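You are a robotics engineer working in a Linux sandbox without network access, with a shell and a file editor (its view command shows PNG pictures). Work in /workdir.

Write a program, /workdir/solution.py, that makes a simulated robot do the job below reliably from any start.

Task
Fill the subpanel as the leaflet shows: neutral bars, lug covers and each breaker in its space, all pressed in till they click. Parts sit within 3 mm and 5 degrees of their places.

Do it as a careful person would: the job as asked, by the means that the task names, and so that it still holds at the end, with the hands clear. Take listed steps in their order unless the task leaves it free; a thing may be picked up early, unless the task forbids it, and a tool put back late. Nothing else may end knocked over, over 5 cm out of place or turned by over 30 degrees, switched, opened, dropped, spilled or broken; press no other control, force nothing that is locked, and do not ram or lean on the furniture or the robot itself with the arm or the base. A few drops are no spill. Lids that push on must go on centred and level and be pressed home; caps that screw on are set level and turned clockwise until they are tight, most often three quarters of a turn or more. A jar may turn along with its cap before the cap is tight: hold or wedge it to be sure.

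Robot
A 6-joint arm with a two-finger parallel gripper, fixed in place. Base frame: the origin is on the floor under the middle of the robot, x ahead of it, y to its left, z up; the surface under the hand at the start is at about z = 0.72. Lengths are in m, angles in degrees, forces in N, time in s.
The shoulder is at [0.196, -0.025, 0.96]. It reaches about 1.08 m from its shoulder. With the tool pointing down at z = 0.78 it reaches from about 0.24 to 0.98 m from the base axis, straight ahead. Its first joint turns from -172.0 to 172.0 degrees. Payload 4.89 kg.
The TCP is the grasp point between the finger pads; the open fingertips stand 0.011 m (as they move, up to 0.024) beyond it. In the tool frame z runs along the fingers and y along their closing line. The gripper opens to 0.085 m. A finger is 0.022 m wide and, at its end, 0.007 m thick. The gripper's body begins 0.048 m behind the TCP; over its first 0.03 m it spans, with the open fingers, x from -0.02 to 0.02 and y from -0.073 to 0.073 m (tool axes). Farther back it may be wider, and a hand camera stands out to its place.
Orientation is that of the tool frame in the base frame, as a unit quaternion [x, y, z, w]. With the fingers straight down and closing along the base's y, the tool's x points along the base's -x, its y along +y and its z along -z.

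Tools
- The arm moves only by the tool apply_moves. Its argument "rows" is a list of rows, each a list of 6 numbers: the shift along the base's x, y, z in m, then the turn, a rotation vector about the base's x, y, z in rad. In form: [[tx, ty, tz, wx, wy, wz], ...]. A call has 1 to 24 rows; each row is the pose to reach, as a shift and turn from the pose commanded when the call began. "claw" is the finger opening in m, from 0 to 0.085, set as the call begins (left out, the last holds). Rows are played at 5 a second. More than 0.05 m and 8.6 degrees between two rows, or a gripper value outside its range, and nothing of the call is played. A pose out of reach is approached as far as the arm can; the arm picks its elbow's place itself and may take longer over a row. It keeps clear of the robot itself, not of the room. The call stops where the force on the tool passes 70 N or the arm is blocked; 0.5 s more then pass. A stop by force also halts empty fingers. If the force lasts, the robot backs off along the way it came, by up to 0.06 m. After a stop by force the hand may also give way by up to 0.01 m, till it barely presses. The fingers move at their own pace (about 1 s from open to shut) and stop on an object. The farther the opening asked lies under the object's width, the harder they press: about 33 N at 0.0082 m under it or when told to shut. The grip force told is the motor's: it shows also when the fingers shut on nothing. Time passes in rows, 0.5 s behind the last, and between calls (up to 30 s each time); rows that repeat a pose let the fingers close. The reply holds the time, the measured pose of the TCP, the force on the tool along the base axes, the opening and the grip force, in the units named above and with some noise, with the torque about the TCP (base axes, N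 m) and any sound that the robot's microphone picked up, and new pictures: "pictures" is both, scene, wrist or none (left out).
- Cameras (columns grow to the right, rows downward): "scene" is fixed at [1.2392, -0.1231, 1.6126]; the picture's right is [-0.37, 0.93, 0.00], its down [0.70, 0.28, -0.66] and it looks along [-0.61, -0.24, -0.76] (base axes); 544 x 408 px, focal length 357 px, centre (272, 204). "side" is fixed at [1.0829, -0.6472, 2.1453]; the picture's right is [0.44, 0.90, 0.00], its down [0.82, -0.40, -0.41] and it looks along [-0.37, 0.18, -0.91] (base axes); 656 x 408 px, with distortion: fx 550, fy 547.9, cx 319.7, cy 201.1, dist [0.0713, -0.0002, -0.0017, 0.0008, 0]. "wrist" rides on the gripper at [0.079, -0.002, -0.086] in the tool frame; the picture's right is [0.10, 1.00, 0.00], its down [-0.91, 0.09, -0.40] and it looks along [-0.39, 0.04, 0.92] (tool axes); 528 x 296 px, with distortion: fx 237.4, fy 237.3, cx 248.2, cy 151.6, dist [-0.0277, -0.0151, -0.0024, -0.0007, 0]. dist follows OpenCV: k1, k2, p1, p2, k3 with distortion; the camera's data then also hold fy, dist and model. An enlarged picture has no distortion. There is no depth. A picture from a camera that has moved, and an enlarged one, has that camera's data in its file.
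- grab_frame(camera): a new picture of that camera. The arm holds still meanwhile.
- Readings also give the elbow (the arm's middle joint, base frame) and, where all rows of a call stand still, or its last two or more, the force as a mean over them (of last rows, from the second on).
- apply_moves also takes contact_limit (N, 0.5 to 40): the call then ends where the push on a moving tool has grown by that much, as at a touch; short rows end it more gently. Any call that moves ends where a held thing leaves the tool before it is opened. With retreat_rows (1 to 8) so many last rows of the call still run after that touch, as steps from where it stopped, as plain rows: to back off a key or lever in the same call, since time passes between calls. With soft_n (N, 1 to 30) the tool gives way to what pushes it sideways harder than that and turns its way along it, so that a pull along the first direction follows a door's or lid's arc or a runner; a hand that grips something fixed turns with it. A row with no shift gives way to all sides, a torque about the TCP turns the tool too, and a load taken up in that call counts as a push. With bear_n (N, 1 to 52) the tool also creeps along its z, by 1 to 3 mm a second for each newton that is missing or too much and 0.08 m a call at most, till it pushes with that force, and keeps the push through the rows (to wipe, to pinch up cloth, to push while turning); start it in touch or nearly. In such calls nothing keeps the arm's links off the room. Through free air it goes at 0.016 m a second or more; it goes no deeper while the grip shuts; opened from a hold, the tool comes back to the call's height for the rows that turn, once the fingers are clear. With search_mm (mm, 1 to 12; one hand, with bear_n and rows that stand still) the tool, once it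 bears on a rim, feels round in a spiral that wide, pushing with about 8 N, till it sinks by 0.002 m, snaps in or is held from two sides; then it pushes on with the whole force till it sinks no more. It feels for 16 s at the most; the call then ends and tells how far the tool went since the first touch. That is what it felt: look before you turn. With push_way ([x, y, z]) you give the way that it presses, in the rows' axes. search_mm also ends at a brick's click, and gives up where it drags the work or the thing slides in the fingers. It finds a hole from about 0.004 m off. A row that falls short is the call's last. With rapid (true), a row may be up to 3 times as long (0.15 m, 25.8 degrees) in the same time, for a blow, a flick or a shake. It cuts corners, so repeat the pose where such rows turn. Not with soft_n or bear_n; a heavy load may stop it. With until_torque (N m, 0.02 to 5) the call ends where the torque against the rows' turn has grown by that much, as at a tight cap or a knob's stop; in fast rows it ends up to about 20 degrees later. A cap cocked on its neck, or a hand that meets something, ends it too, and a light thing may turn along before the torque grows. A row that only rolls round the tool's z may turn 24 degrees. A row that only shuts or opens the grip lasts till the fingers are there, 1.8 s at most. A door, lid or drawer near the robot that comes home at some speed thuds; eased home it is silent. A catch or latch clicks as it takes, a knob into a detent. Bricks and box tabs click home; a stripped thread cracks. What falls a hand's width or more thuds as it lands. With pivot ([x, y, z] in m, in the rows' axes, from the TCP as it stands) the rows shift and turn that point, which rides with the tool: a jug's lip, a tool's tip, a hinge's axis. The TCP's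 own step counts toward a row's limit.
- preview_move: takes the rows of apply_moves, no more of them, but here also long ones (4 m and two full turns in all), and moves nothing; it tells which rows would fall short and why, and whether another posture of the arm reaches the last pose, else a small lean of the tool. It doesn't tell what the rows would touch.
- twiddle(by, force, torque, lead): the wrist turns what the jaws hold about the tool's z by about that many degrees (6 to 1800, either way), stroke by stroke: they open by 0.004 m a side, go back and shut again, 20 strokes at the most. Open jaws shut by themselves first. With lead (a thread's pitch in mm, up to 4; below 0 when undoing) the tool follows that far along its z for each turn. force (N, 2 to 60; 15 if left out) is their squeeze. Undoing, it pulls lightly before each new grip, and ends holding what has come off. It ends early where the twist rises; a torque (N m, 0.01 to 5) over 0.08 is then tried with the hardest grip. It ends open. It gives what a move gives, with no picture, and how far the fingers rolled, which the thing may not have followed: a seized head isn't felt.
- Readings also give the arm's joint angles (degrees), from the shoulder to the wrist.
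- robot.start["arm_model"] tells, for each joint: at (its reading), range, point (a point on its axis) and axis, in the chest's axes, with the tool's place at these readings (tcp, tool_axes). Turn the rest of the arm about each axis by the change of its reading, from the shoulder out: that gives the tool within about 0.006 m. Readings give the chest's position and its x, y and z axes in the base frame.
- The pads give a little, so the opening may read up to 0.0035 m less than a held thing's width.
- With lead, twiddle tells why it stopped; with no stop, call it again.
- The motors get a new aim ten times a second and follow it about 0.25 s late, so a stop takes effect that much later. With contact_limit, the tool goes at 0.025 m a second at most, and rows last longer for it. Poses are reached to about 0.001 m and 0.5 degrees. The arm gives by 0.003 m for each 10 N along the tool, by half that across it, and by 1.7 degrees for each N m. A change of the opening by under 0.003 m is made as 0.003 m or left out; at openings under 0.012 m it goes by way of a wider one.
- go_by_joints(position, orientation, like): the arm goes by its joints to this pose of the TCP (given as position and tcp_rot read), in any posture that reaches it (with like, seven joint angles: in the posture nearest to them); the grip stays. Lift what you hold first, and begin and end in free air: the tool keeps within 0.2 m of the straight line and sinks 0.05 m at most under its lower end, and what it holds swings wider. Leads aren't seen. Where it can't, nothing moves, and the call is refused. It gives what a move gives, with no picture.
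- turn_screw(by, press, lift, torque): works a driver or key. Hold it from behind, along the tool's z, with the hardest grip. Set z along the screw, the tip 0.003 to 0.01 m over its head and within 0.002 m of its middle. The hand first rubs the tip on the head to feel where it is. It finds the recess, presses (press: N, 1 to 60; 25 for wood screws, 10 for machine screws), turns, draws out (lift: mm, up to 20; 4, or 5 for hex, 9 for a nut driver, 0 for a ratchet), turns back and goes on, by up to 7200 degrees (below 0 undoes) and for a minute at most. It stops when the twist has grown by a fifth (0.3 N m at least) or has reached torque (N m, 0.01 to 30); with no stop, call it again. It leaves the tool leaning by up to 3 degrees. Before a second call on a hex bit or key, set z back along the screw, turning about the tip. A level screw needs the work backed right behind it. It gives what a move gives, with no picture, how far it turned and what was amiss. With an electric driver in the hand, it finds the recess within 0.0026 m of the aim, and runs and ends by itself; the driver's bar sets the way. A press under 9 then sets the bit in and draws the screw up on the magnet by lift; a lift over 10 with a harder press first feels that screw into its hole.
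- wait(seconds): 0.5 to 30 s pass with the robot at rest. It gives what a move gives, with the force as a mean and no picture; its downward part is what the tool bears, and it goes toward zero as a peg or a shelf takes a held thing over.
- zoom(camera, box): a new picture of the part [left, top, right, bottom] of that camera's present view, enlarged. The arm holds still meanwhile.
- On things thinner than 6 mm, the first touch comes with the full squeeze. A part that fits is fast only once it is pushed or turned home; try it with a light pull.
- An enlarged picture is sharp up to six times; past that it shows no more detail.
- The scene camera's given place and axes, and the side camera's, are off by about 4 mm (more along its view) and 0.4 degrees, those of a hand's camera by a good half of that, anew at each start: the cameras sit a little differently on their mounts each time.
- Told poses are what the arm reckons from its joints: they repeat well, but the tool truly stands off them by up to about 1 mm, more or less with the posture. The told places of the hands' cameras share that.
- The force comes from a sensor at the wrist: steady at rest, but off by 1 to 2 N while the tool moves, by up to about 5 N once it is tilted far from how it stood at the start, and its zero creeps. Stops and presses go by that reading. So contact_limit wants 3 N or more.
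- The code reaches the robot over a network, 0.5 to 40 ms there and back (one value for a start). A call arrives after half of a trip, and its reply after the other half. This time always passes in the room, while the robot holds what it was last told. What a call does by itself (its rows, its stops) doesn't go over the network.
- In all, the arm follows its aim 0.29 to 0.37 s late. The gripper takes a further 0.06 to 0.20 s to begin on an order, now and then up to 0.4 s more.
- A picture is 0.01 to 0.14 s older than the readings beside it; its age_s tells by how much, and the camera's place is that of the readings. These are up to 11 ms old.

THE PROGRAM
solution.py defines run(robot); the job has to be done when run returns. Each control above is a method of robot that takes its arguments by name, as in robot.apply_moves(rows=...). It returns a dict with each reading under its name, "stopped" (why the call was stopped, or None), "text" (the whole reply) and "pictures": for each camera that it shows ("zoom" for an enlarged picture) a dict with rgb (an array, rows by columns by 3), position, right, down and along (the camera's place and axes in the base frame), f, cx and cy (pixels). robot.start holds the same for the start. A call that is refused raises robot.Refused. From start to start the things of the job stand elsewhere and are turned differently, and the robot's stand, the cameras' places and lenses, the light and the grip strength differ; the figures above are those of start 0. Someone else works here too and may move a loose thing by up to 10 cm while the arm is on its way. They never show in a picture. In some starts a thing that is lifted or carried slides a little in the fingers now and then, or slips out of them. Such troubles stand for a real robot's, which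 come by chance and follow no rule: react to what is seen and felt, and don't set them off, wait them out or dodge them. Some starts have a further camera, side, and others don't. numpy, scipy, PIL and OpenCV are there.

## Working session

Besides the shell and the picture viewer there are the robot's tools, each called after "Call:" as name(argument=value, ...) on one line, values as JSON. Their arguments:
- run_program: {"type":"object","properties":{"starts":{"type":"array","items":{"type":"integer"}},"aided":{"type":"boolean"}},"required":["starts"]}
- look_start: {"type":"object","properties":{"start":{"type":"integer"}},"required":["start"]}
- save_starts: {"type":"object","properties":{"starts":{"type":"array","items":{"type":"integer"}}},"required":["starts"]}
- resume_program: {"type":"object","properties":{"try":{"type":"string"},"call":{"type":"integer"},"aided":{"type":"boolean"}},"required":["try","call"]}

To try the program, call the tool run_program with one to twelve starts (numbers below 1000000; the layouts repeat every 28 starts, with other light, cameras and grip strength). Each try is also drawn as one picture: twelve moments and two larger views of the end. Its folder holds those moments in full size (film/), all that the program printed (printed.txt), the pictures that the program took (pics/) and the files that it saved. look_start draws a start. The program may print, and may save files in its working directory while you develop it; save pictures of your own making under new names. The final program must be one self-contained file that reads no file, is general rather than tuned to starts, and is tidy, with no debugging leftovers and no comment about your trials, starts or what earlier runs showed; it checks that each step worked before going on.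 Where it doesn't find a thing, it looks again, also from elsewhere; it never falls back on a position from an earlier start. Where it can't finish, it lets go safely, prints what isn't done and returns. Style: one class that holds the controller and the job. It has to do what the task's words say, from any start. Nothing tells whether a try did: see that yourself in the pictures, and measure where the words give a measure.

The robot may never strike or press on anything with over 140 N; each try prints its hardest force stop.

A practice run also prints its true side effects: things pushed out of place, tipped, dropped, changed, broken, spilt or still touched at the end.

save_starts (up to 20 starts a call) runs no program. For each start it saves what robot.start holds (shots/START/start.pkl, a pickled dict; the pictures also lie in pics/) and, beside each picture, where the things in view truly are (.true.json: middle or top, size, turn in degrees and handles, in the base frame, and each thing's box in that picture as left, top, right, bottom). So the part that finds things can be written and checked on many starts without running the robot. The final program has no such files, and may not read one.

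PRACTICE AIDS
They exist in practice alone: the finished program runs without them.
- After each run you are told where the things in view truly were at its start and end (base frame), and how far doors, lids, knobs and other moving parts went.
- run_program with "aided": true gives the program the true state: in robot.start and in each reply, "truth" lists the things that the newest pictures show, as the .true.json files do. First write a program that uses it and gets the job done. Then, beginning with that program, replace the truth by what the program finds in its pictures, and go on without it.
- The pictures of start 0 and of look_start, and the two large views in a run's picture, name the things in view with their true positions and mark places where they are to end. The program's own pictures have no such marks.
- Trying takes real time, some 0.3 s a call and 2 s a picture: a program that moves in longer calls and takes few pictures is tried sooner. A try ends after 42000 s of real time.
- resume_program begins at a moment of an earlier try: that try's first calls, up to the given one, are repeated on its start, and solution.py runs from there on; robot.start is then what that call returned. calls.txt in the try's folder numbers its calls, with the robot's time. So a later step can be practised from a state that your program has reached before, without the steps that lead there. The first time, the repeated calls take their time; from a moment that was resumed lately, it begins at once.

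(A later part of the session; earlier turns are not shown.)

```bash
cd /workdir && cat dev/8_job.py
```

```text
    # ---- reading the leaflet and finding the parts

    def measure_leaflet(self):
        """Fits the pose of the leaflet, over whose upper edge the arm has to reach."""
        sheet, views = self.panel @ LEAFLET, []
        for x in (-0.08, 0.08):
            self.face(apply(sheet, [x, 0.16, 0]), unit(sheet[:3, 2] + 0.6 * Z + 2 * x * sheet[:3, 0]), 0.33,
                      (self.panel[:3, 1], -self.panel[:3, 1]))
            views += self.pictures("wrist", apply(sheet, corners(SHEET.bounds + [-0.02, 0.02])), MM)
        sheet = refine(SHEET, draw_in(SHEET, sheet, views, [], (8, 4, 2), LEVEL), views, (2, 1.5, 1.5), [], LEVEL)
        if edge_support(SHEET, sheet, views)[0] < 0.3:
            raise RuntimeError("the leaflet does not fit its pictures")
        self.leaflet = sheet

    def read_leaflet(self):
        """Reads which part goes where from the leaflet's drawing of the full panel."""
        sheet, headings = self.leaflet, (self.panel[:3, 1], -self.panel[:3, 1])
        grid = plane_grid(sheet, np.arange(80, 220, 0.25) * MM, np.arange(12, 116, 0.25) * MM)
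        for rise, distance in ((1.2, 0.24), (0.6, 0.28), (2.0, 0.2)):
            self.face(grid.mean((0, 1)), unit(sheet[:3, 2] + rise * Z), distance, headings)
            view, = self.pictures("wrist", grid.reshape(-1, 3))
            seats = seats_for(read_spaces(sample(view.log, project(view, grid))))
            if seats:
                self.seats = [Record(shape=self.shape(kind), pose=self.panel @ shift(np.array(place) * self.scale * MM),
                                     filled=False, clicked=False, tries=0) for kind, place in seats]
                self.grips = {kind: make_grips(self.shape(kind), self.bracket[:3, 3]) for kind in dict(seats)}
                return
        raise RuntimeError("the leaflet could not be read")

    def kinds(self):
        return [self.shape(kind) for kind in self.grips]

    def some_missing(self):
        return len(self.parts) < sum(not seat.filled for seat in self.seats)

    def forget(self, part):
        self.parts = [other for other in self.parts if other is not part]

    def place_of(self, thing):
        """The middle of a thing in the panel's frame."""
        return apply(inverse(self.panel) @ thing.pose, thing.shape.centre)

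    def look_from(self, slopes, middle, half, distance, grain=None):
        """Pictures of a box from several sides, with the edges of the panel and its parts marked as known."""
        views = [view for slope in slopes for view in self.look_over(np.array(middle), half, slope, distance, grain)]
        fixed = [Record(shape=self.shape("panel"), pose=self.panel)] + [seat for seat in self.seats if seat.filled]
        for view, thing in itertools.product(views, fixed):
            strike_edges(view.fresh, view, thing, self.furniture()[1:])
        return views

    def check_part(self, part, views):
        """Measures a part anew in pictures, or forgets it if they do not show it."""
        views = views_of(views, apply(part.pose, part.shape.centre))
        if views:
            found = settle(alike(part.shape, self.kinds()), part.pose, views, self.palette, self.bodies(part))
            vars(part).update(vars(found))
            if not found.sure:
                self.forget(part)

    def inspect(self, part):
        """Looks at a part closely from three sides."""
        axes = (inverse(self.panel) @ part.pose)[:3, :3]
        along = unit(axes[:2, 2 if abs(axes[2, 2]) < 0.7 else 0])
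        across = along[::-1] * [-1, 1] * np.sign(along[0])
        half = length(part.shape.bounds[:, 1] - part.shape.centre) + 5 * MM
        self.check_part(part, self.look_from((0.6 * along, 0.45 * across, -0.6 * along), self.place_of(part),
                                             (half, half, 0), 0.21))

    def take_stock(self, views, region, barred):
        """Brings what is known of the loose parts in a region of the table up to date."""
        for part in self.parts:
            if part is not self.held and inside(self.place_of(part)[None, :2], np.array([region]))[0]:
                self.check_part(part, views)
        if self.some_missing():
            bodies = self.bodies()
            rough = guesses(self.kinds(), views, self.palette, self.panel, region, self.things(), bodies, barred)
            found = find_parts(rough, self.kinds(), views, self.palette, bodies)
            self.parts = self.parts + found
            for part in found:
                if not part.plain or part.pose[2, 2] < 0.999 or part.pose[2, 3] > self.panel[2, 3] + 5 * MM:
                    self.inspect(part)

    def survey(self, barred):
        """Looks for the parts all over the table."""
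        self.parts = []
        for side in (1, -1):
            slopes = (0, 0), (-0.35 * side, 0.15), (0.15 * side, 0.4)
            views = [view for y in (-0.07, 0.19)
                     for view in self.look_from(slopes, (side * 0.4, y, 0.01), (0.2, 0.15, 0), 0.38, 0.7 * MM)]
            xs = side * np.arange(0.25, 0.41, 0.02)
            grounds = dict(board=plane_grid(self.panel, xs, np.arange(-0.14, 0.15, 0.02)),
                           table=plane_grid(self.panel, 1.3 * xs, np.arange(0.2, 0.33, 0.02), -0.01))
            self.palette = make_palette(self.grey, **{name: median_tint(views, grid.reshape(-1, 3), self.bodies())
                                                      for name, grid in grounds.items()})
            self.take_stock(views, (sorted((side * 0.2, side * 0.59)), (-0.21, 0.33)), barred)
        if self.some_missing():
            views = [view for x in (-0.11, 0.11) for view in self.look_from(
                ((-0.3, -0.1), (0.3, -0.1)), (x, -0.165, 0.01), (0.15, 0.06, 0), 0.28, 0.7 * MM)]
            self.take_stock(views, ((-0.24, 0.24), (-0.21, -0.12)), barred)

    def search(self, place, half):
        """Looks anew at what lies round a place in the panel's frame."""
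        views = self.look_from(((-0.35, 0), (0, 0.3), (0.35, 0), (0, -0.15)), (*place[:2], 0.01), (half, half, 0),
                               0.2 + half, 0.7 * MM)
        region = np.clip(place[:2, None] + np.array([-1, 1]) * (half - 0.02), TABLE[:, :1], TABLE[:, 1:])
        self.take_stock(views, region, [])

    def search_everywhere(self):
        self.survey([(self.panel, self.shape("panel").bounds[None])])
        for x, y in itertools.product((-0.12, 0.12, 0.34, -0.34, 0.5, -0.5), (-0.07, 0.1)):
            if self.some_missing():
                self.search(np.array([x, y]), 0.16)

    # ---- planning

    def way_out(self, tool, shape, pose, holding=True):
        """Poses from a grip on a part up along the pads, till hand and load are clear of all parts."""
        way, heights = unit(Z - tool[2, 1] * tool[:3, 1]), apply(pose, corners(shape.bounds))[:, 2]
        lowest = min(apply(tool, all_corners(self.hand(0.04)))[:, 2].min(), heights.min() if holding else np.inf)
        rise = max(self.panel[2, 3] + CRUISE, heights.max() + 12 * MM) - lowest
        return shift(np.outer(np.linspace(0, rise / way[2], 9), way)) @ tool

    def opening_at(self, take, pose, solids, margin):
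        """The opening with which the hand gets at a part at that pose and away from it, or None."""
        shape = take.part.shape
        way, own = self.way_out(pose @ take.hold, shape, pose), make_solids([(pose, shape.boxes)])
        if (box_gaps(way[:1], self.hand(take.width), solids, margin).min() < margin
                or self.arm_room(way[::2], solids).min() < min(margin, MM)):
            return None
        lifted = box_gaps(way @ inverse(take.hold), shape.boxes, solids, 0)
        if lifted[1:].min() < lifted[0] - 1.5 * MM:
            return None
        for opening in np.minimum(take.width + np.array([20, 12, 6]) * MM, OPEN):
            if (box_gaps(way, self.hand(opening, take.width), solids, margin).min() >= margin
                    and box_gaps(way[1:], self.hand(opening), own, MM).min() >= min(margin, MM)):
                return opening
        return None

    def reaching_costs(self, tools, solids):
        """What it costs to reach for a part so: more each time that it has failed."""
        misses = sum((angle_between(tools, miss) < 10) & (length(motion(miss, tools)[:, :3]) < 0.02)
                     for miss in self.misses)
        return self.arm_costs(tools, solids) + np.where(misses < 3, 2 * misses ** 2, np.inf)

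    def takes(self, part, pose, costs, solids, margin, most=np.inf):
        """The ways to take a part that lies at a pose, the cheapest first and one of each family."""
        grips, done = self.grips[part.shape.kind], set()
        tools = pose @ grips.holds
        costs = costs + np.where(abs(tools[:, 2, 1]) < 0.72, lean_cost(-tools[:, 2, 2], 80), np.inf)
        usable = np.flatnonzero(costs < most)
        if len(usable):
            costs[usable] += self.reaching_costs(tools[usable], solids)
        for index in np.argsort(costs)[:np.sum(costs < most)]:
            if grips.families[index] not in done:
                take = Record(part=part, hold=grips.holds[index], width=grips.widths[index], resting=grips.resting[index])
                take.opening = self.opening_at(take, pose, solids, margin)
                if take.opening:
                    done.add(grips.families[index])
                    yield take

    def easiest(self, take, goals, solids, margin, most=np.inf, prices=0):
        """Those of the goals at which the part can be put down when held so, the easiest first."""
        costs = self.arm_costs(goals @ take.hold, solids)
        return (goals[index] for index in np.argsort(costs + prices)
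                if costs[index] < most and self.opening_at(take, goals[index], solids, margin))

    def table_goals(self, part, up, shunned=None):
        """Poses for a part on the bare table with that way up, and their prices.

        A spot is cheap if it is roomy, near the part and far from the shunned place in the panel's frame.
        """
        cell, floor = 5 * MM, -BOARD_THICKNESS * self.scale * MM
        xs, ys = (np.arange(low + 0.025, high - 0.025, cell) for low, high in TABLE)
        free = height_map(self.bodies(part), self.panel, xs, ys) < floor + MM
        room = cv2.distanceTransform(np.pad(np.uint8(free), 1), cv2.DIST_L2, 5)[1:-1, 1:-1].ravel() * cell
        points, goals, prices = plane_grid(self.panel, xs, ys, floor).reshape(-1, 3), [], []
        costs = np.where(room > 0.04, 3 * length(points - part.pose[:3, 3]) - 40 * np.minimum(room, 0.08), np.inf)
        if shunned is not None:
            costs += 50 * np.maximum(0.3 - length(points - apply(self.panel, shunned)), 0)
        while len(goals) < 10 and np.isfinite(costs).any():
            goals.append(resting_poses(part.shape, up, points[costs.argmin()]))
            prices.append(np.full(len(goals[-1]), costs.min()))
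            costs[length(points - points[costs.argmin()]) < 0.06] = np.inf
        return np.concatenate(goals), np.concatenate(prices)

    def seating_costs(self, seat, solids):
        """For each grip, what it costs to put a part into a seat with it."""
        grips = self.grips[seat.shape.kind]
        costs, usable = grips.seating.copy(), np.isfinite(grips.seating)
        costs[usable] += np.min([self.arm_costs(goal @ grips.holds[usable], solids) for goal in seat_poses(seat)], 0)
        return costs

    def can_carry(self, take, goal):
        shape = take.part.shape
        start, end = (self.way_out(pose @ take.hold, shape, pose)[-1] for pose in (take.part.pose, goal))
        load = [(np.eye(4), self.hand(take.width)), (inverse(take.hold), shape.boxes)]
        return self.route(start, end, load, self.no_go(take.part)) is not None

    def to_seat(self, part, seat, margin):
        """A move that takes a part straight into its seat, or None."""
        solids = make_solids(self.bodies(part))
        for take in self.takes(part, part.pose, self.seating_costs(seat, solids), solids, margin):
            for room in (5 * MM, 0.8 * MM):
                for goal in self.easiest(take, seat_poses(seat), solids, room):
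                    if self.can_carry(take, goal):
                        return lambda: self.pick(take) and self.insert(goal, seat)
        return None

    def seat_for(self, part):
        return min((seat for seat in self.seats if seat.shape is part.shape), key=lambda seat: seat.filled)

    def leads_on(self, part, pose):
        """Whether a part could go on toward its seat from another pose."""
        before, part.pose = part.pose, pose
        try:
            return self.onward(part, self.seat_for(part), 2.5 * MM, None) is not None
        finally:
            part.pose = before

    def to_table(self, part, turns, margin, shunned):
        """A move that sets a part down where it needs that many more turns and can be taken for them, or None."""
        grips, needed, solids = self.grips[part.shape.kind], turns_needed(part.shape.kind), make_solids(self.bodies(part))
        gain = shunned is not None or turns < turns_left(part)
        sequels = self.seating_costs(self.seat_for(part), solids), grips.resting[:, needed < turns].min(1, initial=np.inf)
        ups = np.flatnonzero(needed == turns)
        for take in self.takes(part, part.pose, grips.resting[:, ups].min(1), solids, margin):
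            up = ups[take.resting[ups].argmin()]
            goals, prices = self.table_goals(part, up, shunned)
            goals = list(itertools.islice(self.easiest(take, goals, solids, 1.5 * MM, 3, prices), 40))
            for sequel in sequels:
                most = 6 + np.min(sequel + lean_cost(-grips.holds[:, :3, 2] @ UPS[up], 80),
                                  where=grips.floors[:, up] > 2.5 * MM, initial=np.inf)
                good = (goal for goal in goals if next(self.takes(part, goal, sequel, solids, 2.5 * MM, most), None))
                for goal in itertools.islice(good, 4):
                    if self.can_carry(take, goal) and (gain or self.leads_on(part, goal)):
                        return lambda: self.pick(take) and self.set_down(goal)
        return None

    def to_open_ground(self, part):
        """A move that drags a low part by the fingertips to where it can be gripped, or None."""
        shape, up, solids = part.shape, UPS[way_up(part.pose)], make_solids(self.bodies(part))
        resting = self.grips[shape.kind].resting.min(1)

        def can_grip(pose):
            return any(self.takes(part, pose, resting, solids, 2.5 * MM, resting.min() + 16))

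        if np.ptp(corners(shape.bounds) @ up) > 0.055 or can_grip(part.pose):
            return None
        tops, (holds, costs) = shape.skin[shape.normals @ up > 0.9], fingertip_holds()
        tops = apply(part.pose, tops[tops @ up > np.max(tops @ up) - 2 * MM])
        tops = tops[::1 + len(tops) // 50]
        touches = (shift(tops)[:, None] @ holds).reshape(-1, 4, 4)
        costs = np.add.outer(150 * length(tops - tops.mean(0)), costs).ravel() + self.reaching_costs(touches, solids)
        touches = touches[np.argsort(costs)[:min(np.isfinite(costs).sum(), 1500)]]
        touches = touches[box_gaps(touches, self.hand(0), solids, 3 * MM) >= 3 * MM][:100:5]
        for distance, heading in itertools.product((0.04, 0.07, 0.11, 0.16), range(0, 360, 15)):
            way = distance * turn(Z, heading) @ X
            steps = shift(np.outer(np.linspace(0, 1, 9), way))
            gaps, end = box_gaps(shift(2 * MM * Z) @ steps @ part.pose, shape.boxes, solids, 0), steps[-1] @ part.pose
            place = apply(inverse(self.panel) @ end, shape.centre)
            if gaps.min() > gaps[0] - MM and inside(place[None, :2], TABLE[None] + [0.055, -0.055])[0] and can_grip(end):
                for touch in touches:
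                    sinking = shift(np.outer(np.linspace(0, -0.012, 9), Z)) @ steps @ touch
                    path = np.concatenate([steps @ touch, self.way_out(touch, shape, part.pose, holding=False)])
                    if (np.isfinite(self.arm_costs(np.concatenate([path, sinking]), solids)).all()
                            and box_gaps(path, self.hand(0), solids, 3 * MM).min() >= 3 * MM):
                        return lambda: self.drag(part, touch, way)
        return None

    def onward(self, part, seat, margin, shunned):
        """A move that takes a part into the seat or nearer to upright, or None."""
        move = self.to_seat(part, seat, margin) if part.shape is seat.shape else None
        for turns in range(turns_left(part)):
            move = move or self.to_table(part, turns, margin, shunned)
        return move

    def best_move(self, parts, seat, shunned=None):
        """The best move with one of the parts: onward, or else to a better place; or None."""
        choices = list(itertools.product((2.5 * MM, MM), parts))
        moves = itertools.chain(
            (self.onward(part, seat, margin, shunned) for margin, part in choices),
            (self.to_table(part, turns_left(part), margin, shunned) for margin, part in choices),
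            map(self.to_open_ground, parts),
            (self.to_table(part, turns, margin, shunned) for margin, part in choices
             for turns in range(turns_left(part) + 1, 3)))
        return next(filter(None, moves), None)

    def obstacle(self, part, seat):
        """The neighbour that keeps a part from being moved, or None."""
        parts = self.parts
        try:
            for other in sorted(parts, key=lambda other: length(self.place_of(other) - self.place_of(part)))[1:7]:
                self.forget(other)
                if self.best_move([part], seat):
                    return other
            return None
        finally:
            self.parts = parts

    def next_move(self, seat):
        """The move to make for a seat: with a part that has fallen into the panel, one that fits, or its obstacle."""
        def effort(part):
            return turns_left(part) + length(self.place_of(part) - self.place_of(seat))

        strays = [part for part in self.parts
                  if inside(self.place_of(part)[None, :2], self.shape("panel").bounds[None, :2])[0]]
        fitting = sorted((part for part in self.parts if part.shape is seat.shape), key=effort)
        for self.least_gap in (8 * MM, MM):
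            move = self.best_move(strays, seat, np.zeros(3)) or self.best_move(fitting, seat)
            for part in fitting:
                if not move and (other := self.obstacle(part, seat)):
                    move = self.best_move([other], seat, self.place_of(part))
            if move:
                return move
        return None
```

```bash
cd /workdir && cat dev/9_job.py; cat dev/rec.py dev/x_full.py dev/build.py
```

```text
    # ---- handling the parts

    def holding_at(self, pose):
        """The tool's pose at which the held part has that pose."""
        return pose @ inverse(self.held.grip)

    def look_again(self, part):
        place = self.place_of(part)
        self.inspect(part)
        if all(other is not part for other in self.parts):
            self.astray = place

    def approach(self, part, tool, opening):
        """Brings the hand over a part and tells whether that still lies where it was seen."""
        self.misses.append(tool)
        self.set_claw(opening)
        self.travel(self.way_out(tool, part.shape, part.pose, holding=False)[-1])
        before = part.pose
        views = self.pictures("wrist", apply(before, corners(part.shape.bounds + [-0.015, 0.015])))
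        found = refit(part.shape, before, views, self.palette, self.bodies(part), FLAT)
        if found.support > 0.45 and apart(part.shape, found.pose, before) < 4 * MM:
            part.pose = found.pose
        elif not part.looked_twice:
            self.misses.pop()
            self.look_again(part)
            part.looked_twice = apart(part.shape, before, part.pose) < 2 * MM
            return False
        part.looked_twice, self.astray = False, self.place_of(part)
        return True

    def drag(self, part, touch, way):
        """Sets the shut fingertips on a part and draws it along."""
        if self.approach(part, touch, 0):
            if not self.slide(shift(-15 * MM * Z) @ touch, 4 * MM, contact_limit=5):
                raise RuntimeError("the fingertips did not meet the part")
            self.slide(shift(way) @ self.aim, max(length(way) / 20, 3 * MM), bear_n=7, push_way=[0, 0, -1])
            self.lift_clear()
            self.forget(part)
            self.astray += way @ self.panel[:3, :3]

    def pick(self, take):
        """Takes a part as planned; tells whether it was still in its place."""
        part = take.part
        if not self.approach(part, part.pose @ take.hold, take.opening):
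            return False
        tool = part.pose @ take.hold
        if self.slide(tool, contact_limit=7) and length(motion(self.tool, tool)[:3]) > 3 * MM:
            raise RuntimeError("the fingers met something on their way to the part")
        self.set_claw(0)
        if abs(self.reading["width"] - take.width) > 3 * MM:
            self.set_claw(take.opening)
            raise RuntimeError("the fingers did not close on the part")
        self.held, self.astray, part.grip, part.width = part, None, inverse(take.hold), take.width
        self.slide(self.way_out(tool, part.shape, part.pose)[-1], 0.01)
        self.measure_grip()
        self.misses.pop()
        return True

    def measure_grip(self):
        """Measures how the held part sits between the pads."""
        part, tool = self.held, self.tool
        pose, freedom = tool @ part.grip, np.kron(np.eye(2), tool[:3, :3])[:, [0, 2, 4, 1, 5]]
        views = self.pictures("wrist", apply(pose, corners(part.shape.bounds + [-0.01, 0.01])))
        found = refit(part.shape, pose, views, self.palette, self.bodies(), freedom)
        if found.support < 0.45 or abs(self.reading["width"] - part.width) > 3 * MM:
            raise RuntimeError("the part does not sit in the fingers as it should")
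        part.grip = inverse(tool) @ found.pose

    def carry(self, goal):
        """Brings the held part over a goal."""
        self.travel(self.way_out(self.holding_at(goal), self.held.shape, goal)[-1])
        self.measure_grip()

    def opening_for(self, goal):
        """The opening with which the held part can be let go just over a goal."""
        take, solids = Record(part=self.held, hold=inverse(self.held.grip), width=self.held.width), make_solids(self.bodies())
        for margin in (3 * MM, MM, -0.5 * MM):
            if opening := self.opening_at(take, shift(2.5 * MM * Z) @ goal, solids, margin):
                return opening
        raise RuntimeError("held so, the part cannot be put there")

    def let_go(self, opening):
        part = self.held
        part.pose, self.held = self.tool @ part.grip, None
        self.set_claw(opening)
        self.slide(self.way_out(self.tool, part.shape, part.pose, holding=False)[-1], 0.01)

    def set_down(self, goal):
        """Puts the held part on the table."""
        part = self.held
        self.carry(goal)
        opening, tool = self.opening_for(goal), self.holding_at(goal)
        if self.slide(shift(8 * MM * Z) @ tool, contact_limit=6):
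            self.astray = apply(inverse(self.panel), goal[:3, 3])
            raise RuntimeError("something lies where the part was to be set down")
        self.slide(shift(-6 * MM * Z) @ tool, MM, contact_limit=4)
        self.let_go(opening)
        part.pose = goal

    def put_away(self):
        """Gets rid of a held part whose move went wrong, on a free spot of the table."""
        part, solids = self.held, make_solids(self.bodies())
        take = Record(part=part, hold=inverse(part.grip), width=self.reading["width"])
        part.pose = self.tool @ part.grip
        for height, up in itertools.product((0, 0.01), np.argsort(UPS @ take.hold[:3, 2])[:2]):
            goals, prices = self.table_goals(part, up, self.astray)
            for goal in itertools.islice(self.easiest(take, shift(height * Z) @ goals, solids, MM, 3, prices), 8):
                tool = self.holding_at(goal)
                above = self.way_out(tool, part.shape, goal)[-1]
                if self.route(self.tool, above, self.load(), self.no_go()) is not None:
                    self.travel(above)
                    self.slide(shift(-0.02 * Z) @ tool, 3 * MM, contact_limit=5)
                    self.let_go(self.opening_at(take, goal, solids, MM))
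                    return self.look_again(part)
        raise RuntimeError("there is no room to put the part down")

    def sight_seat(self, goal):
        """A goal in the panel, corrected by a picture of the panel around it."""
        shape, held = self.shape("panel"), (self.tool @ self.held.grip, self.held.shape.bounds[None] + [-2 * MM, 2 * MM])
        views = self.pictures("wrist", apply(goal, corners([(-0.09, 0.09), (-0.09, 0.09), (0, 0)])), 0.45 * MM)
        others = [held] + [(thing.pose, thing.shape.boxes + [-MM, MM]) for thing in self.things()]
        seen = refine(shape, self.panel, views, (2, 1.5, 1, 1, 0.7, 0.7), others, LEVEL) @ inverse(self.panel) @ goal
        return seen if apart(self.held.shape, seen, goal) < 2.5 * MM else goal

    def press(self, home, most, unloaded):
        """Pushes down ever harder toward the tool's pose home, then eases off.

        Tells whether a click was heard, or the push reached its most with the tool at home.
        """
        start, firm = self.tool, False
        while not (self.caught or firm) and length(motion(self.aim, self.tool)[:3]) < 0.045:
            left = motion(self.tool, home)
            if left[2] > 3 * MM or length(left[:2]) > 3.5 * MM:
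                break
            step = np.r_[0.15 * MM * (self.force - unloaded)[:2], -2 * MM, 0.7 * motion(self.tool, start)[3:]]
            try:
                self.command([step] * 3)
            except RuntimeError:
                if not self.caught:
                    raise
            firm = (self.force - unloaded)[2] > most
        self.slide(self.tool)
        return self.caught or (firm and self.tool[2, 3] < home[2, 3] + 2 * MM)

    def insert(self, goal, seat):
        """Lowers the held part into its seat, feeling round if it meets the rim, and presses it in.

        A bar or a cover would slide in the fingers under the full push: it may have to be pressed again.
        """
        part, breaker = self.held, seat.shape.kind in POLES
        entry = ENTRIES["breaker" if breaker else seat.shape.kind] * seat.shape.size
        gate, aside = shift((entry + 4 * MM) * Z), shift(3 * MM * breaker * self.panel[:3, 0])
        self.carry(aside @ goal)
        self.opening_for(goal)
        self.slide(self.way_out(self.holding_at(aside @ goal), part.shape, goal)[-1])
        self.astray = self.place_of(seat)
        if self.slide(self.holding_at(gate @ aside @ goal), contact_limit=6):
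            raise RuntimeError("something lies over the seat")
        goal, self.caught = self.sight_seat(goal), False
        for offset in np.array([(0, 0), (0, 0), (0.8, 0), (0, 1), (0, -1), (-0.8, 0)]) * MM:
            self.measure_grip()
            opening, home = self.opening_for(goal), self.holding_at(goal @ shift([*offset, 0]))
            self.slide(gate @ home)
            unloaded = self.force
            self.slide(shift(-2 * MM * Z) @ home, 1.5 * MM, contact_limit=5)
            if self.tool[2, 3] - home[2, 3] < entry - 2 * MM:
                if self.press(home, 58 if breaker else 27, unloaded) or not breaker:
                    break
            self.slide(shift((entry + 4 * MM + home[2, 3] - self.tool[2, 3]) * Z) @ self.tool)
        else:
            raise RuntimeError("the part does not go into its seat")
        seat.filled, seat.clicked, self.astray = True, self.caught or breaker, None
        self.forget(part)
        self.let_go(opening)

    def press_home(self, seat):
        """Presses a part that sits in its seat: a breaker held by its head, the others with the shut fingertips."""
        shape, solids = seat.shape, make_solids(self.bodies(seat))
        if shape.kind in POLES:
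            width, costs = np.ptp(shape.boxes[1, 1]), 0
            holds = frame(turn(Z, [0, 180]) @ DOWN, (shape.boxes[1, 2, 0] + MM + fingertip(width)) * Z)
            opening, beyond = width + 8 * MM, 0
        else:
            holds, costs = fingertip_holds()
            holds, opening, beyond = shift(shape.bounds[2, 1] * Z) @ holds, 0, 3 * MM
        tools = seat.pose @ holds
        blocked = box_gaps(tools, self.hand(opening), solids) < 0.5 * MM
        home = tools[np.argmin(3 * costs + self.arm_costs(tools, solids) + 100 * blocked)]
        above = self.way_out(home, shape, seat.pose, holding=False)[-1]
        self.set_claw(opening)
        self.travel(above)
        unloaded, self.caught = self.force, False
        self.slide(shift(-beyond * Z) @ home, 3 * MM, contact_limit=5)
        if opening:
            self.set_claw(0)
        seat.filled = seat.clicked = self.press(home, 56, unloaded)
        if not seat.filled:
            self.astray = self.place_of(seat)
        if opening:
            self.set_claw(opening)
        self.slide(above)

    def check_seats(self):
        """Looks whether each part sits in its place; one that does not seem to has to be pressed again."""
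        views = [view for x in (-0.09, 0.09) for slope in ((-0.3, -0.15), (0.3, 0.1))
                 for view in self.look_over(np.array([x, 0, 0.06]), (0.11, 0.12, 0), slope, 0.27, 0.6 * MM)]
        for seat in self.seats:
            if seat.filled:
                near = views_of(views, apply(seat.pose, seat.shape.centre))
                pose = refine(seat.shape, seat.pose, near, (3, 2, 1.5, 1, 1), self.bodies(seat), LEVEL)
                found = sighting(seat.shape, pose, near, self.palette, self.bodies(seat))
                seat.clicked &= found.sure and apart(seat.shape, pose, seat.pose) < 3 * MM

    # ---- the whole job

    def lift_clear(self):
        """Lifts the hand over all parts: straight up, or else slanting toward the panel."""
        for slant in (0, 0, 0.03, 0.08):
            tool = self.tool
            lowest = min(apply(tool @ pose, all_corners(boxes))[:, 2].min() for pose, boxes in self.load())
            rise = max(self.panel[2, 3] + CRUISE + 0.025 - lowest, 0.015) * Z
            with contextlib.suppress(RuntimeError):
                self.slide(shift(rise + slant * unit(motion(tool, self.panel)[:3] * [1, 1, 0])) @ tool, 0.01)
                return

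    def attempt(self, step, *arguments):
        """Takes a step and tells whether it worked. If not, lifts the hand and notes if it has lost its part."""
        try:
            step(*arguments)
            return True
        except (RuntimeError, self.robot.Refused) as error:
            print(f"Trying again: {error}")
        place = apply(inverse(self.panel), self.tool[:3, 3])
        self.lift_clear()
        if self.held and self.reading["width"] < 5 * MM:
            self.forget(self.held)
            self.held, self.astray = None, place
        return False

    def advance(self, seat):
        """Takes the next step toward filling a seat."""
        if self.held:
            self.put_away()
        elif self.astray is not None:
            place, self.astray = self.astray, None
            self.search(place, 0.16)
            if self.some_missing():
                self.search_everywhere()
        elif seat.filled:
            self.press_home(seat)
        elif move := self.next_move(seat):
            move()
        else:
            seat.tries += MOST_TRIES // 3
            self.search_everywhere()

    def fill_seats(self):
        """Works on the seats in the leaflet's order."""
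        for seat in self.seats:
            seat.tries = 0
        while seat := next((seat for seat in self.seats if not seat.clicked and seat.tries < MOST_TRIES), None):
            seat.tries += 1
            self.attempt(self.advance, seat)

    def withdraw(self):
        """Lets go of what is still held and takes the hand away from the work."""
        if self.held:
            self.put_away()
        self.face(self.panel[:3, 3], Z, 0.38)

    def work(self):
        """Does the job; gives a list of what is not done."""
        if not self.sight_panel():
            return ["everything: the panel was not found"]
        for step in (self.measure_panel, self.measure_leaflet, self.read_leaflet, self.search_everywhere):
            if not any(self.attempt(step) for _ in range(3)):
                return [f"everything: {step.__name__.replace('_', ' ')} failed"]
        for _ in range(3):
            self.fill_seats()
            if self.attempt(self.check_seats) and all(seat.clicked for seat in self.seats):
                break
        clear = any(self.attempt(self.withdraw) for _ in range(3))
        return [f"part {number} of the leaflet ({seat.shape.kind}) is not pressed into its place"
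                for number, seat in enumerate(self.seats, 1) if not seat.clicked] + ["the hand is not clear"] * (not clear)


def run(robot):
    for item in Job(robot).work():
        print(f"Not done: {item}")
# ======== dev recorder ========
import pickle as _pk, time as _time, traceback as _tb
np.set_printoptions(precision=2,suppress=True,linewidth=200)
_LOG=open('log.txt','w',buffering=1); _T0=_time.time(); _V=open('views.pkl','wb'); _N=[0,0]
_print=print
def note(*a): _print(f'[{_time.time()-_T0:.0f}s c{_N[0]} v{_N[1]}]',*a,file=_LOG)
class Rec:
    def __init__(s,r): s.r=r; s.start=r.start; s.Refused=r.Refused; s.spent=0; s.truth=None
    def __getattr__(s,n):
        def f(**k):
            t=_time.time(); _N[0]+=1
            r=getattr(s.r,n)(**k); s.spent+=_time.time()-t
            if r.get('truth') is not None: s.truth=r['truth']
            if n=='apply_moves':
                x=[l for l in r['text'].split('\n') if l.split(':')[0] not in('t','position','tcp_rot','force','mean force','moment','width','grip_force','joint angles','elbow','chest position','chest axes','stops so far','hardest press of base, trunk or arm so far',"joints allow a turn about the tool's z of")]
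                x=[l[:110] for l in x if 'as was asked' not in l and l!='heard: snap']
                if x: note('   !',x,r['force'])
            return r
        return f
_zoom=Job.zoom
def _z(self,camera,box):
    v=_zoom(self,camera,box); v.index=_N[1]; _N[1]+=1
    _pk.dump(dict(png=cv2.imencode('.png',v.rgb.astype(np.uint8))[1],told=v.pose@inverse(self.mounts[camera]),camera=camera,f=v.f,centre=v.centre,blinds=v.blinds,tool=self.tool,width=self.reading['width'],call=_N[0],tag=getattr(self,'tag',''),truth=self.robot.truth),_V); _V.flush()
    return v
Job.zoom=_z
def dump_state(j,name='state.pkl'):
    _pk.dump(dict(start=j.robot.start,**{k:v for k,v in vars(j).items() if k not in('robot','cameras','grips') and not callable(v)}),open(name,'wb'))
def _six(T): return '(%s|%s)'%(' '.join('%.1f'%v for v in T[:3,3]*1000),' '.join('%.1f'%v for v in np.degrees(spin_of(T[:3,:3]))))
def _lean(T): return np.degrees(np.arccos(np.clip(-T[2,2],-1,1)))
def _wrap(name,before=None,after=None):
    f=getattr(Job,name)
    def g(self,*a,**k):
        old=getattr(self,'tag',''); self.tag=name
        try:
            b=before(self,*a,**k) if before else None
            r=f(self,*a,**k)
            if after: after(self,b,r,*a,**k)
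            return r
        except RuntimeError as e:
            if name in('advance','measure_panel','measure_leaflet','read_leaflet','survey','check_seats'): note('ERR',str(e)[:90],[fr.name for fr in _tb.extract_tb(e.__traceback__) if fr.name not in('g','advance','follow','command')],(apply(inverse(self.panel),self.tool[:3,3])*1000).round())
            raise
        finally: self.tag=old
    setattr(Job,name,g)
_LAST={}; _FITS=open('fits.pkl','wb')
_refit=refit
def refit(shape,pose,views,palette,others,freedom):
    r=_refit(shape,pose,views,palette,others,freedom); _LAST['r']=r; _LAST['p']=pose
    _pk.dump(dict(kind=shape.kind,pose=pose,views=[v.index for v in views],others=others,freedom=freedom,found=r.pose,support=r.support),_FITS); _FITS.flush()
    c=shift(shape.centre); note('    fit',_J[0].tag,shape.kind,'sup %.2f p%.2f n%d'%(r.support,r.paint,r.count),_six(inverse(pose@c)@r.pose@c),'w%.1f'%(_J[0].reading['width']*1000),_true(shape,r.pose))
    return r
def _true(shape,pose):
    T=_J[0].robot.truth
    if not T: return ''
    T=T['things'] if isinstance(T,dict) else T
    d=[(np.array(t['centre'])-apply(pose,shape.centre))@pose[:3,:3]*1000 for t in T if 'centre' in t]
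    return 'true '+str(min(d,key=length).round(1)) if d else ''
def _parts(j,*a,**k): note(j.tag,len(j.parts),'parts of',sum(not s.filled for s in j.seats),' '.join('%s^%d@%d,%d'%(p.shape.kind[:2],way_up(p.pose),*(j.place_of(p)[:2]*100)) for p in j.parts if p.pose[2,2]<.99)); _snap(j)
def _snap(j,*a):
    _pk.dump(dict(call=_N[0],view=_N[1],parts=[(p.shape.kind,p.pose) for p in j.parts],seats=[(s.filled,s.clicked) for s in j.seats],held=j.held and (j.held.shape.kind,j.held.grip,j.held.width),reading={k:v for k,v in j.reading.items() if k!='pictures'},astray=j.astray),_SN); _SN.flush()
_SN=open('snaps.pkl','wb')
for _n in('measure_panel','measure_leaflet','measure_grip','approach','check_seats'): _wrap(_n)
_wrap('read_leaflet',None,lambda j,*a:(note('scale %.3f'%j.scale,''.join(s.shape.kind[0] for s in j.seats)),dump_state(j)))
_wrap('survey',None,lambda j,*a:(_parts(j),dump_state(j)))
for _n in('search','inspect'): _wrap(_n,_snap,_parts)
_wrap('advance',_snap)
_wrap('pick',lambda j,m:note('PICK',m.part.shape.kind,'up',way_up(m.part.pose),(j.place_of(m.part)*1000).round(),'lean %.0f w%.0f+%.0f gap %.0f'%(_lean(m.part.pose@m.hold),m.width*1000,(m.opening-m.width)*1000,_gap(j,m.part.pose@m.hold))))
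def _gap(j,T): return min(30,1000*j.arm_room(T[None],make_solids(j.bodies()))[0,1]+4)
_wrap('set_down',lambda j,g:note('DOWN up',way_up(g),(apply(inverse(j.panel),g[:3,3])*1000).round(),'lean %.0f gap %.0f'%(_lean(j.holding_at(g)),_gap(j,j.holding_at(g)))))
_wrap('drag',lambda j,p,t,w:note('DRAG',p.shape.kind,(j.place_of(p)*1000).round(),'by',(w@j.panel[:3,:2]*1000).round(),'lean %.0f gap %.0f'%(_lean(t),_gap(j,t))))
_wrap('sight_seat',None,lambda j,b,r,g:note('    seat',_six(inverse(g)@r)))
_wrap('put_away',lambda j,*a:note('PUT AWAY'))
_wrap('press_home',lambda j,s:note('PRESS HOME',s.shape.kind),lambda j,b,r,s:note('   ->',s.filled,s.clicked))
def _ins(j,g,s): j.goal=g; note('SEAT lean %.0f gap %.0f'%(_lean(j.holding_at(g)),_gap(j,j.holding_at(g))))
def _ins2(j,b,r,g,s): j.goal=None; note('   -> clicked',s.clicked)
_wrap('insert',_ins,_ins2)
_cmd=Job.command
def _c(j,rows,**k):
    r=_cmd(j,rows,**k)
    if getattr(j,'tag','')=='insert' and j.held:
        P=inverse(j.goal)@j.tool@j.held.grip
        if P[2,3]<.025 and length(P[:2,3])<.01: note('      at',_six(P),'F',(j.force@j.goal[:3,:3]).round(),'T' if r else '','snap'*j.caught)
    if getattr(j,'tag','')=='press_home': note('      at',(apply(inverse(j.panel),j.tool[:3,3])*1000).round(1),'F',j.force.round(),'T' if r else '','snap'*j.caught)
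    return r
Job.command=_c
_J=[None]
def print(*a): pass
def run(robot):
    j=_J[0]=Job(Rec(robot))
    try: note('LEFT',j.work())
    except Exception: note(_tb.format_exc()); _print('crashed')
    note('END',j.robot.spent,'t',j.reading['t']); _print(sum(s.clicked for s in j.seats),'clicked')
"""build.py [dev|final|lib] [extra files]"""
import sys,glob
mode=sys.argv[1]
src=''.join(open(f).read() for f in sorted(glob.glob('/workdir/dev/[1-9]*_*.py')))
open('/workdir/dev/lib.py','w').write(src)
if mode=='dev': src+='\n\n'+open('/workdir/dev/rec.py').read()+''.join('\n'+open(f).read() for f in sys.argv[2:])
if mode!='lib': open('/workdir/solution.py','w').write(src)
```

```bash
cd /workdir && cat tools/ed.py tools/mock.py tools/lg.py tools/slips.py tools/embed.py tools/dv.py
```

```text
def edit(p,*pairs):
    """edit('7_job.py',old,new,...); old may be (start,end) = from start up to (not including) end"""
    s=open('/workdir/dev/'+p).read()
    for a,b in zip(pairs[::2],pairs[1::2]):
        if isinstance(a,tuple):
            assert s.count(a[0])==1,(s.count(a[0]),a[0]); i=s.index(a[0]); a=s[i:s.index(a[1],i+1) if a[1] else None]
        assert s.count(a)==1,(s.count(a),a)
        s=s.replace(a,b)
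    open('/workdir/dev/'+p,'w').write(s)
"""kinematic mock: runs fill_seats of the dev build with vision stubbed. mock.py starts.."""
import sys,os,pickle,time,re,importlib.util
sys.path.insert(0,'/workdir/tools')
from lg import brief,quiet
import t_plan,numpy as np
def one(s):
    os.makedirs(f'/tmp/mock{s}',exist_ok=True); os.chdir(f'/tmp/mock{s}')
    sp=importlib.util.spec_from_file_location('sol','/workdir/solution.py'); M=importlib.util.module_from_spec(sp); sp.loader.exec_module(M)
    j0=t_plan.setup(s)
    class R:
        start=j0.robot.start; Refused=KeyError
        def apply_moves(r,rows,claw=None,contact_limit=None,**k):
            rows=np.array(rows); d=np.diff(np.vstack([np.zeros(6),rows]),axis=0); Q=M.spin(np.vstack([np.zeros(3),rows[:,3:]]))
            assert len(rows)<=24 and M.length(d[:,:3]).max()<.05 and M.angle_between(Q[1:],Q[:-1]).max()<8.6,(len(rows),d)
            T=j.aim; T=M.frame(M.spin(rows[-1,3:])@T[:3,:3],T[:3,3]+rows[-1,:3]); w=j.reading['width']; txt=''
            if claw is not None: w=claw or (r.move.width if j.tag=='pick' else 0)
            if sys._getframe(4).f_code.co_name=='press': txt='heard: snap'; T=j.tool
            return dict(j.reading,position=T[:3,3],tcp_rot=M.Rotation.from_matrix(T[:3,:3]).as_quat(),width=w,text=txt,stopped='as much as was asked' if j.tag=='drag' and contact_limit else None)
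    r=R(); j=M._J[0]=M.Job(M.Rec(r))
    for k,v in vars(j0).items():
        if k!='robot': setattr(j,k,v)
    T=j.panel@M.frame(M.DOWN,[.3,0,.2]); j.reading=dict(j.reading,position=T[:3,3],tcp_rot=M.Rotation.from_matrix(T[:3,:3]).as_quat())
    j.aim=j.tool; j.tag=''
    for p in j.parts: p.looked_twice=False
    dr=M.Job.drag
    def drag(j,p,t,w): dr(j,p,t,w); p.pose=M.shift(w)@p.pose; j.parts.append(p)
    M.Job.drag=drag; M.Job.some_missing=lambda j:False
    pk=M.Job.pick
    def pick(j,m): r.move=m; return pk(j,m)
    sd=M.Job.set_down
    def set_down(j,g): p=j.held; sd(j,g); p.pose=g
    M.Job.pick=pick; M.Job.set_down=set_down; M.Job.pictures=lambda *a:[]; M.refine=lambda sh,p,*a:p
    M.refit=lambda sh,p,*a:M.Record(pose=p,support=1,sure=True)
    M.Job.search=M.Job.check_part=lambda *a:None; M.Job.search_everywhere=lambda j:M.note('NOMOVE')
    t=time.time(); j.fill_seats(); j.withdraw(); out=[]
    for l in open('log.txt'):
        if re.search('PICK|DOWN|SEAT|DRAG',l): out.append(brief(l))
        elif 'ERR' in l: out.append('<%s>'%re.sub("[',]",'',l.split('ERR ')[1].strip())[-70:])
        elif 'NOMOVE' in l or 'AWAY' in l: out.append(l.split()[-1])
    print(s,'%d/%d %.0fs c%d'%(sum(x.clicked for x in j.seats),len(j0.parts),time.time()-t,M._N[0]),quiet(' '.join(k+('x%d'%n if (n:=len(list(g)))>1 else '') for k,g in M.itertools.groupby(out)))[:700],flush=True)
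if __name__=='__main__':
    for s in sys.argv[1:]: one(int(s))
"""lg.py run.. : unusual events;  lg.py run c0 c1 : all lines of these calls"""
import sys,re
def short(l):
    l=re.sub(r'^\[\d+s c(\d+) v(\d+)\]',r'\1/\2',l.strip()); l=re.sub(r'np.int64|array|[\'"]|,(?= )|\.(?=[ \]])','',l); l=re.sub(r'\[ +','[',re.sub(' +',' ',l))
    l=l.replace('stopped in row','row').replace('; the commanded pose is now the measured one','').replace(' _c]',']').replace('the force on the tool passed its limit at','FORCE').replace('out of reach approached as far as the arm can:','REACH').replace('the held thing left the tool','SLIP')
    return re.sub(r'\(the readings are from af[^\[\]]*','',l)[:150]
def brief(l):
    l=short(l).split(' ',1)[1]
    l=re.sub(r' \[(\S+) (\S+) \S+\]',lambda m:'@%d,%d'%(float(m[1])/10,float(m[2])/10),l)
    l=re.sub(r'PICK (\w\w)\w*',r'\1',l); l=re.sub(r' lean [012]\b| gap (30|2\d)|\+20','',l)
    return l.replace(' up ','^').replace(' lean ','L').replace(' gap ','g').replace(' w','w').replace('DOWN','>').replace('SEAT','>S')
def quiet(s): return re.sub(r'(^| )\w\w\^2@-?\d+,-?\d+w\d+(\+12)?>S(?= |$)','.',s.replace(' >','>'))
if __name__=='__main__':
  if len(sys.argv)>2 and sys.argv[2].isdigit():
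    for l in open(f'/workdir/runs/{sys.argv[1]}/log.txt'):
        m=re.match(r'\[\d+s c(\d+)',l)
        if m and int(sys.argv[2])<=int(m[1])<=int(sys.argv[3]): print(short(l))
  else:
    for run in sys.argv[1:]:
        seen={}; out=[]; run=run.rstrip('/').split('/')[-1]
        for l in open(f'/workdir/runs/{run}/log.txt'):
            if not l.strip() or re.search(r'  at |  fit |  seat |clicked True|\] inspect|! \[.(stopped|heard: thud.,)|\^\^|~~|LEFT \[\]|bbccorrwbbrbwrbg',l): continue
            if re.search('PICK|DOWN|SEAT|DRAG',l): out.append(brief(l)); continue
            k=re.sub(r'[-\d.\s]','',l)[:45]; seen[k]=seen.get(k,0)+1
            if seen[k]<=3: out.append('{%s}'%re.sub(r'(parts of \d+).*',r'\1',short(l)).replace(' parts of ','/'))
        print(run,quiet(' '.join(out))[:2200],{k[3:25]:n for k,n in seen.items() if n>3} or '')
import sys,re,glob
for run in sys.argv[1:]:
    run=run.rstrip('/').split('/')[-1]
    T={int(l.split()[0]):float(l.split()[1]) for l in open(f'/workdir/runs/{run}/calls.txt') if l[0].isdigit()}; out=[]; n=0
    for l in open(f'/workdir/runs/{run}/log.txt'):
        m=re.match(r'\[\d+s c(\d+)',l)
        if not m: continue
        c=int(m[1])
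        if 'PICK' in l: pick=re.search(r'PICK (\w+) up (\d)',l).groups(); n+=1; k=0; lean=re.search(r'lean (\d+)',l); lean=lean and lean[1]
        if 'fit measure_grip' in l:
            k+=1; v=[float(x) for x in re.search(r'\((.*)\|',l)[1].split()]
            if max(map(abs,v))>3: out.append('slide%d:%s%s c%d'%(k,pick[0][:2],v,c))
        if '!' in l and 'left the tool' in l: out.append('SLIP%d:%s^%sL%s r%s'%(k,pick[0][:2],pick[1],lean,re.search(r'row (\d+)',l)[1]))
    print(run,n,'picks',' '.join(out))
"""embed.py run call -> dev/x_state.py: restore(j) sets a Job to the snapshot of that run"""
import sys,base64,zlib; sys.path.insert(0,'/workdir/tools')
from dv import *
run,c=sys.argv[1],int(sys.argv[2]); S=state(run); d=next(d for d in stream(run,'snaps') if d['call']>=c); print('call',d['call'])
S['shapes']={}; S['parts']=[]; S['seats']=[(s.shape.kind,s.pose) for s in S['seats']]; del S['reading']
for p in S['start']['pictures'].values(): p['rgb']=np.zeros_like(p['rgb'])
open('/workdir/dev/x_state.py','w').write('''
def restore(robot):
    import base64,zlib
    S,d=_pk.loads(zlib.decompress(base64.b64decode(%r)))
    r=Rec(robot); now=r.start; r.start=S.pop('start'); j=Job(r); vars(j).update(S); j.reading=now; j.aim=j.tool
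    j.seats=[Record(shape=j.shape(k),pose=P,filled=f,clicked=c,tries=0) for (k,P),(f,c) in zip(j.seats,d['seats'])]
    j.parts=[Record(shape=j.shape(k),pose=P,looked_twice=False) for k,P in d['parts']]; j.astray=d['astray']
    j.grips={k:make_grips(j.shape(k),j.bracket[:3,3]) for k in {s.shape.kind:0 for s in j.seats}}; dump_state(j)
    return j
'''%base64.b64encode(zlib.compress(pickle.dumps((S,d)))))
"""dev helpers: load recorded views, draw overlays"""
import pickle,sys,time
sys.path.insert(0,'/workdir/dev');sys.path.insert(0,'/workdir/tools')
from lib import *
from truth import truth
from mont import mont
np.set_printoptions(precision=2,suppress=True,linewidth=200)
def raw(run):
    out=[]
    with open(f'/workdir/runs/{run}/views.pkl','rb') as f:
        while True:
            try: out.append(pickle.load(f))
            except Exception: return out
def state(run): return pickle.load(open(f'/workdir/runs/{run}/state.pkl','rb'))
def toview(d,mounts=None):
    rgb=cv2.imdecode(d['png'],1); T=d['told']
    v=make_view(dict(rgb=rgb,right=T[:3,0],down=T[:3,1],along=T[:3,2],position=T[:3,3],f=d['f'],cx=d['centre'][0]+.5,cy=d['centre'][1]+.5),d['camera'])
    if mounts: v.pose=v.pose@mounts[d['camera']]
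    v.blinds=d['blinds']; v.tag=d['tag']; v.tool=d['tool']; v.width=d['width']
    return v
def draw(v,items,g=.75,z=1,others=()):
    im=(255*(v.rgb[...,::-1]/255)**g).astype(np.uint8).copy()
    if z!=1: im=cv2.resize(im,None,fx=z,fy=z,interpolation=cv2.INTER_CUBIC)
    for it in items:
        sh,P=it[:2]; col=it[2] if len(it)>2 else (0,255,0)
        c=seen_edges(v,sh,P,others)
        for p in (project(v,apply(P,sh.edges[c]))+.5)*z-.5: cv2.circle(im,(int(p[0]*8),int(p[1]*8)),5,col,-1,cv2.LINE_AA,3)
    return im
def save(ims,cols,scale=1,name='a'): cv2.imwrite(f'/workdir/view/{name}.png',mont(ims,cols,scale))
SURVEYS=(4,5,8,9,12,15,21,23,24,27)
def survey(s,tags=('survey','front')):
    r=f'011_start{s}'; S=state(r); S['panel']=shift(S['scale']*MM*Z)@S['panel']
    return S,[toview(d,S['mounts']) for d in raw(r) if d['tag'].startswith(tags)]
def stops(V): return [list(g) for _,g in itertools.groupby(V,lambda v:tuple(np.round(v.tool[:3,3],2)))]
def ortho(W,P,xs,ys,h=0):
    G=plane_grid(P,xs,ys,h); out=np.zeros(G.shape,np.float32)
    for v in W:
        p=project(v,G); m=in_picture(v,p); out[m]=sample(v.rgb,p)[m]
    return out
def job(S):
    j=Job(Record(start=S['start'],Refused=KeyError))
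    for k,v in S.items():
        if k!='start': setattr(j,k,v)
    return j
def palette(s,j,V):
    _,P=survey(s,('panel',)); sh=j.shape('panel'); B=j.bodies()
    grey=median_tint(P,apply(j.panel,sh.skin[(sh.paints=='steel')&(sh.skin[:,2]<.005)&(sh.normals[:,2]>.9)]),B)
    xs=np.r_[np.arange(.25,.41,.02),-np.arange(.25,.41,.02)]
    return make_palette(grey,board=median_tint(V,plane_grid(j.panel,xs,np.arange(-.14,.15,.02)).reshape(-1,3),B),table=median_tint(V,plane_grid(j.panel,xs*1.3,np.arange(.2,.33,.02),-.013).reshape(-1,3),B))
def crops(V,sh,P,n=4,size=.06,px=260,over=True,g=.75):
    c=apply(P,sh.centre); out=[]
    W=sorted([v for v in V if in_picture(v,project(v,c),25)],key=lambda v:-np.min(np.r_[project(v,c),v.extent-project(v,c)]))
    W=[min(T,key=W.index) for T in stops([v for v in V if any(v is w for w in W)])] if 0 else W
    for v in W[:n]:
        r=size*pixels_per_metre(v,c); m=project(v,c); z=px/2/r
        im=cv2.warpAffine((255*(v.rgb[...,::-1]/255)**g).astype(np.uint8),np.array([[z,0,px/2-z*m[0]],[0,z,px/2-z*m[1]]]),(px,px),flags=cv2.INTER_CUBIC)
        if over:
            for p in (project(v,apply(P,sh.edges[seen_edges(v,sh,P)]))-m)*z+px/2: cv2.circle(im,(int(p[0]*8),int(p[1]*8)),4,(0,255,0),-1,cv2.LINE_AA,3)
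        out.append(im)
    return out+[np.zeros((px,px,3),np.uint8)]*(n-len(out))
def stream(run,name):
    out=[]
    with open(f'/workdir/runs/{run}/{name}.pkl','rb') as f:
        while True:
            try: out.append(pickle.load(f))
            except Exception: return out
def at_call(run,c):
    """the job as at the first snapshot from call c on"""
    d=next(d for d in stream(run,'snaps') if d['call']>=c); j=job(state(run)); j.reading=d['reading']; j.shapes={}
    j.parts=[Record(shape=j.shape(k),pose=P,looked_twice=False) for k,P in d['parts']]
    for s,(f,k) in zip(j.seats,d['seats']): s.filled,s.clicked,s.shape=f,k,j.shape(s.shape.kind)
    j.grips={k:make_grips(j.shape(k),j.bracket[:3,3]) for k in {s.shape.kind:0 for s in j.seats}}; j.snap=d
    return j
def fit_pics(run,idx,z=1):
    R=raw(run); j=job(state(run)); F={f['views'][0]:f for f in stream(run,'fits') if f['views']}
    return [draw(toview(R[i],j.mounts),[(j.shape(F[i]['kind']),F[i]['found'])] if i in F else [],z=z) for i in idx]
```

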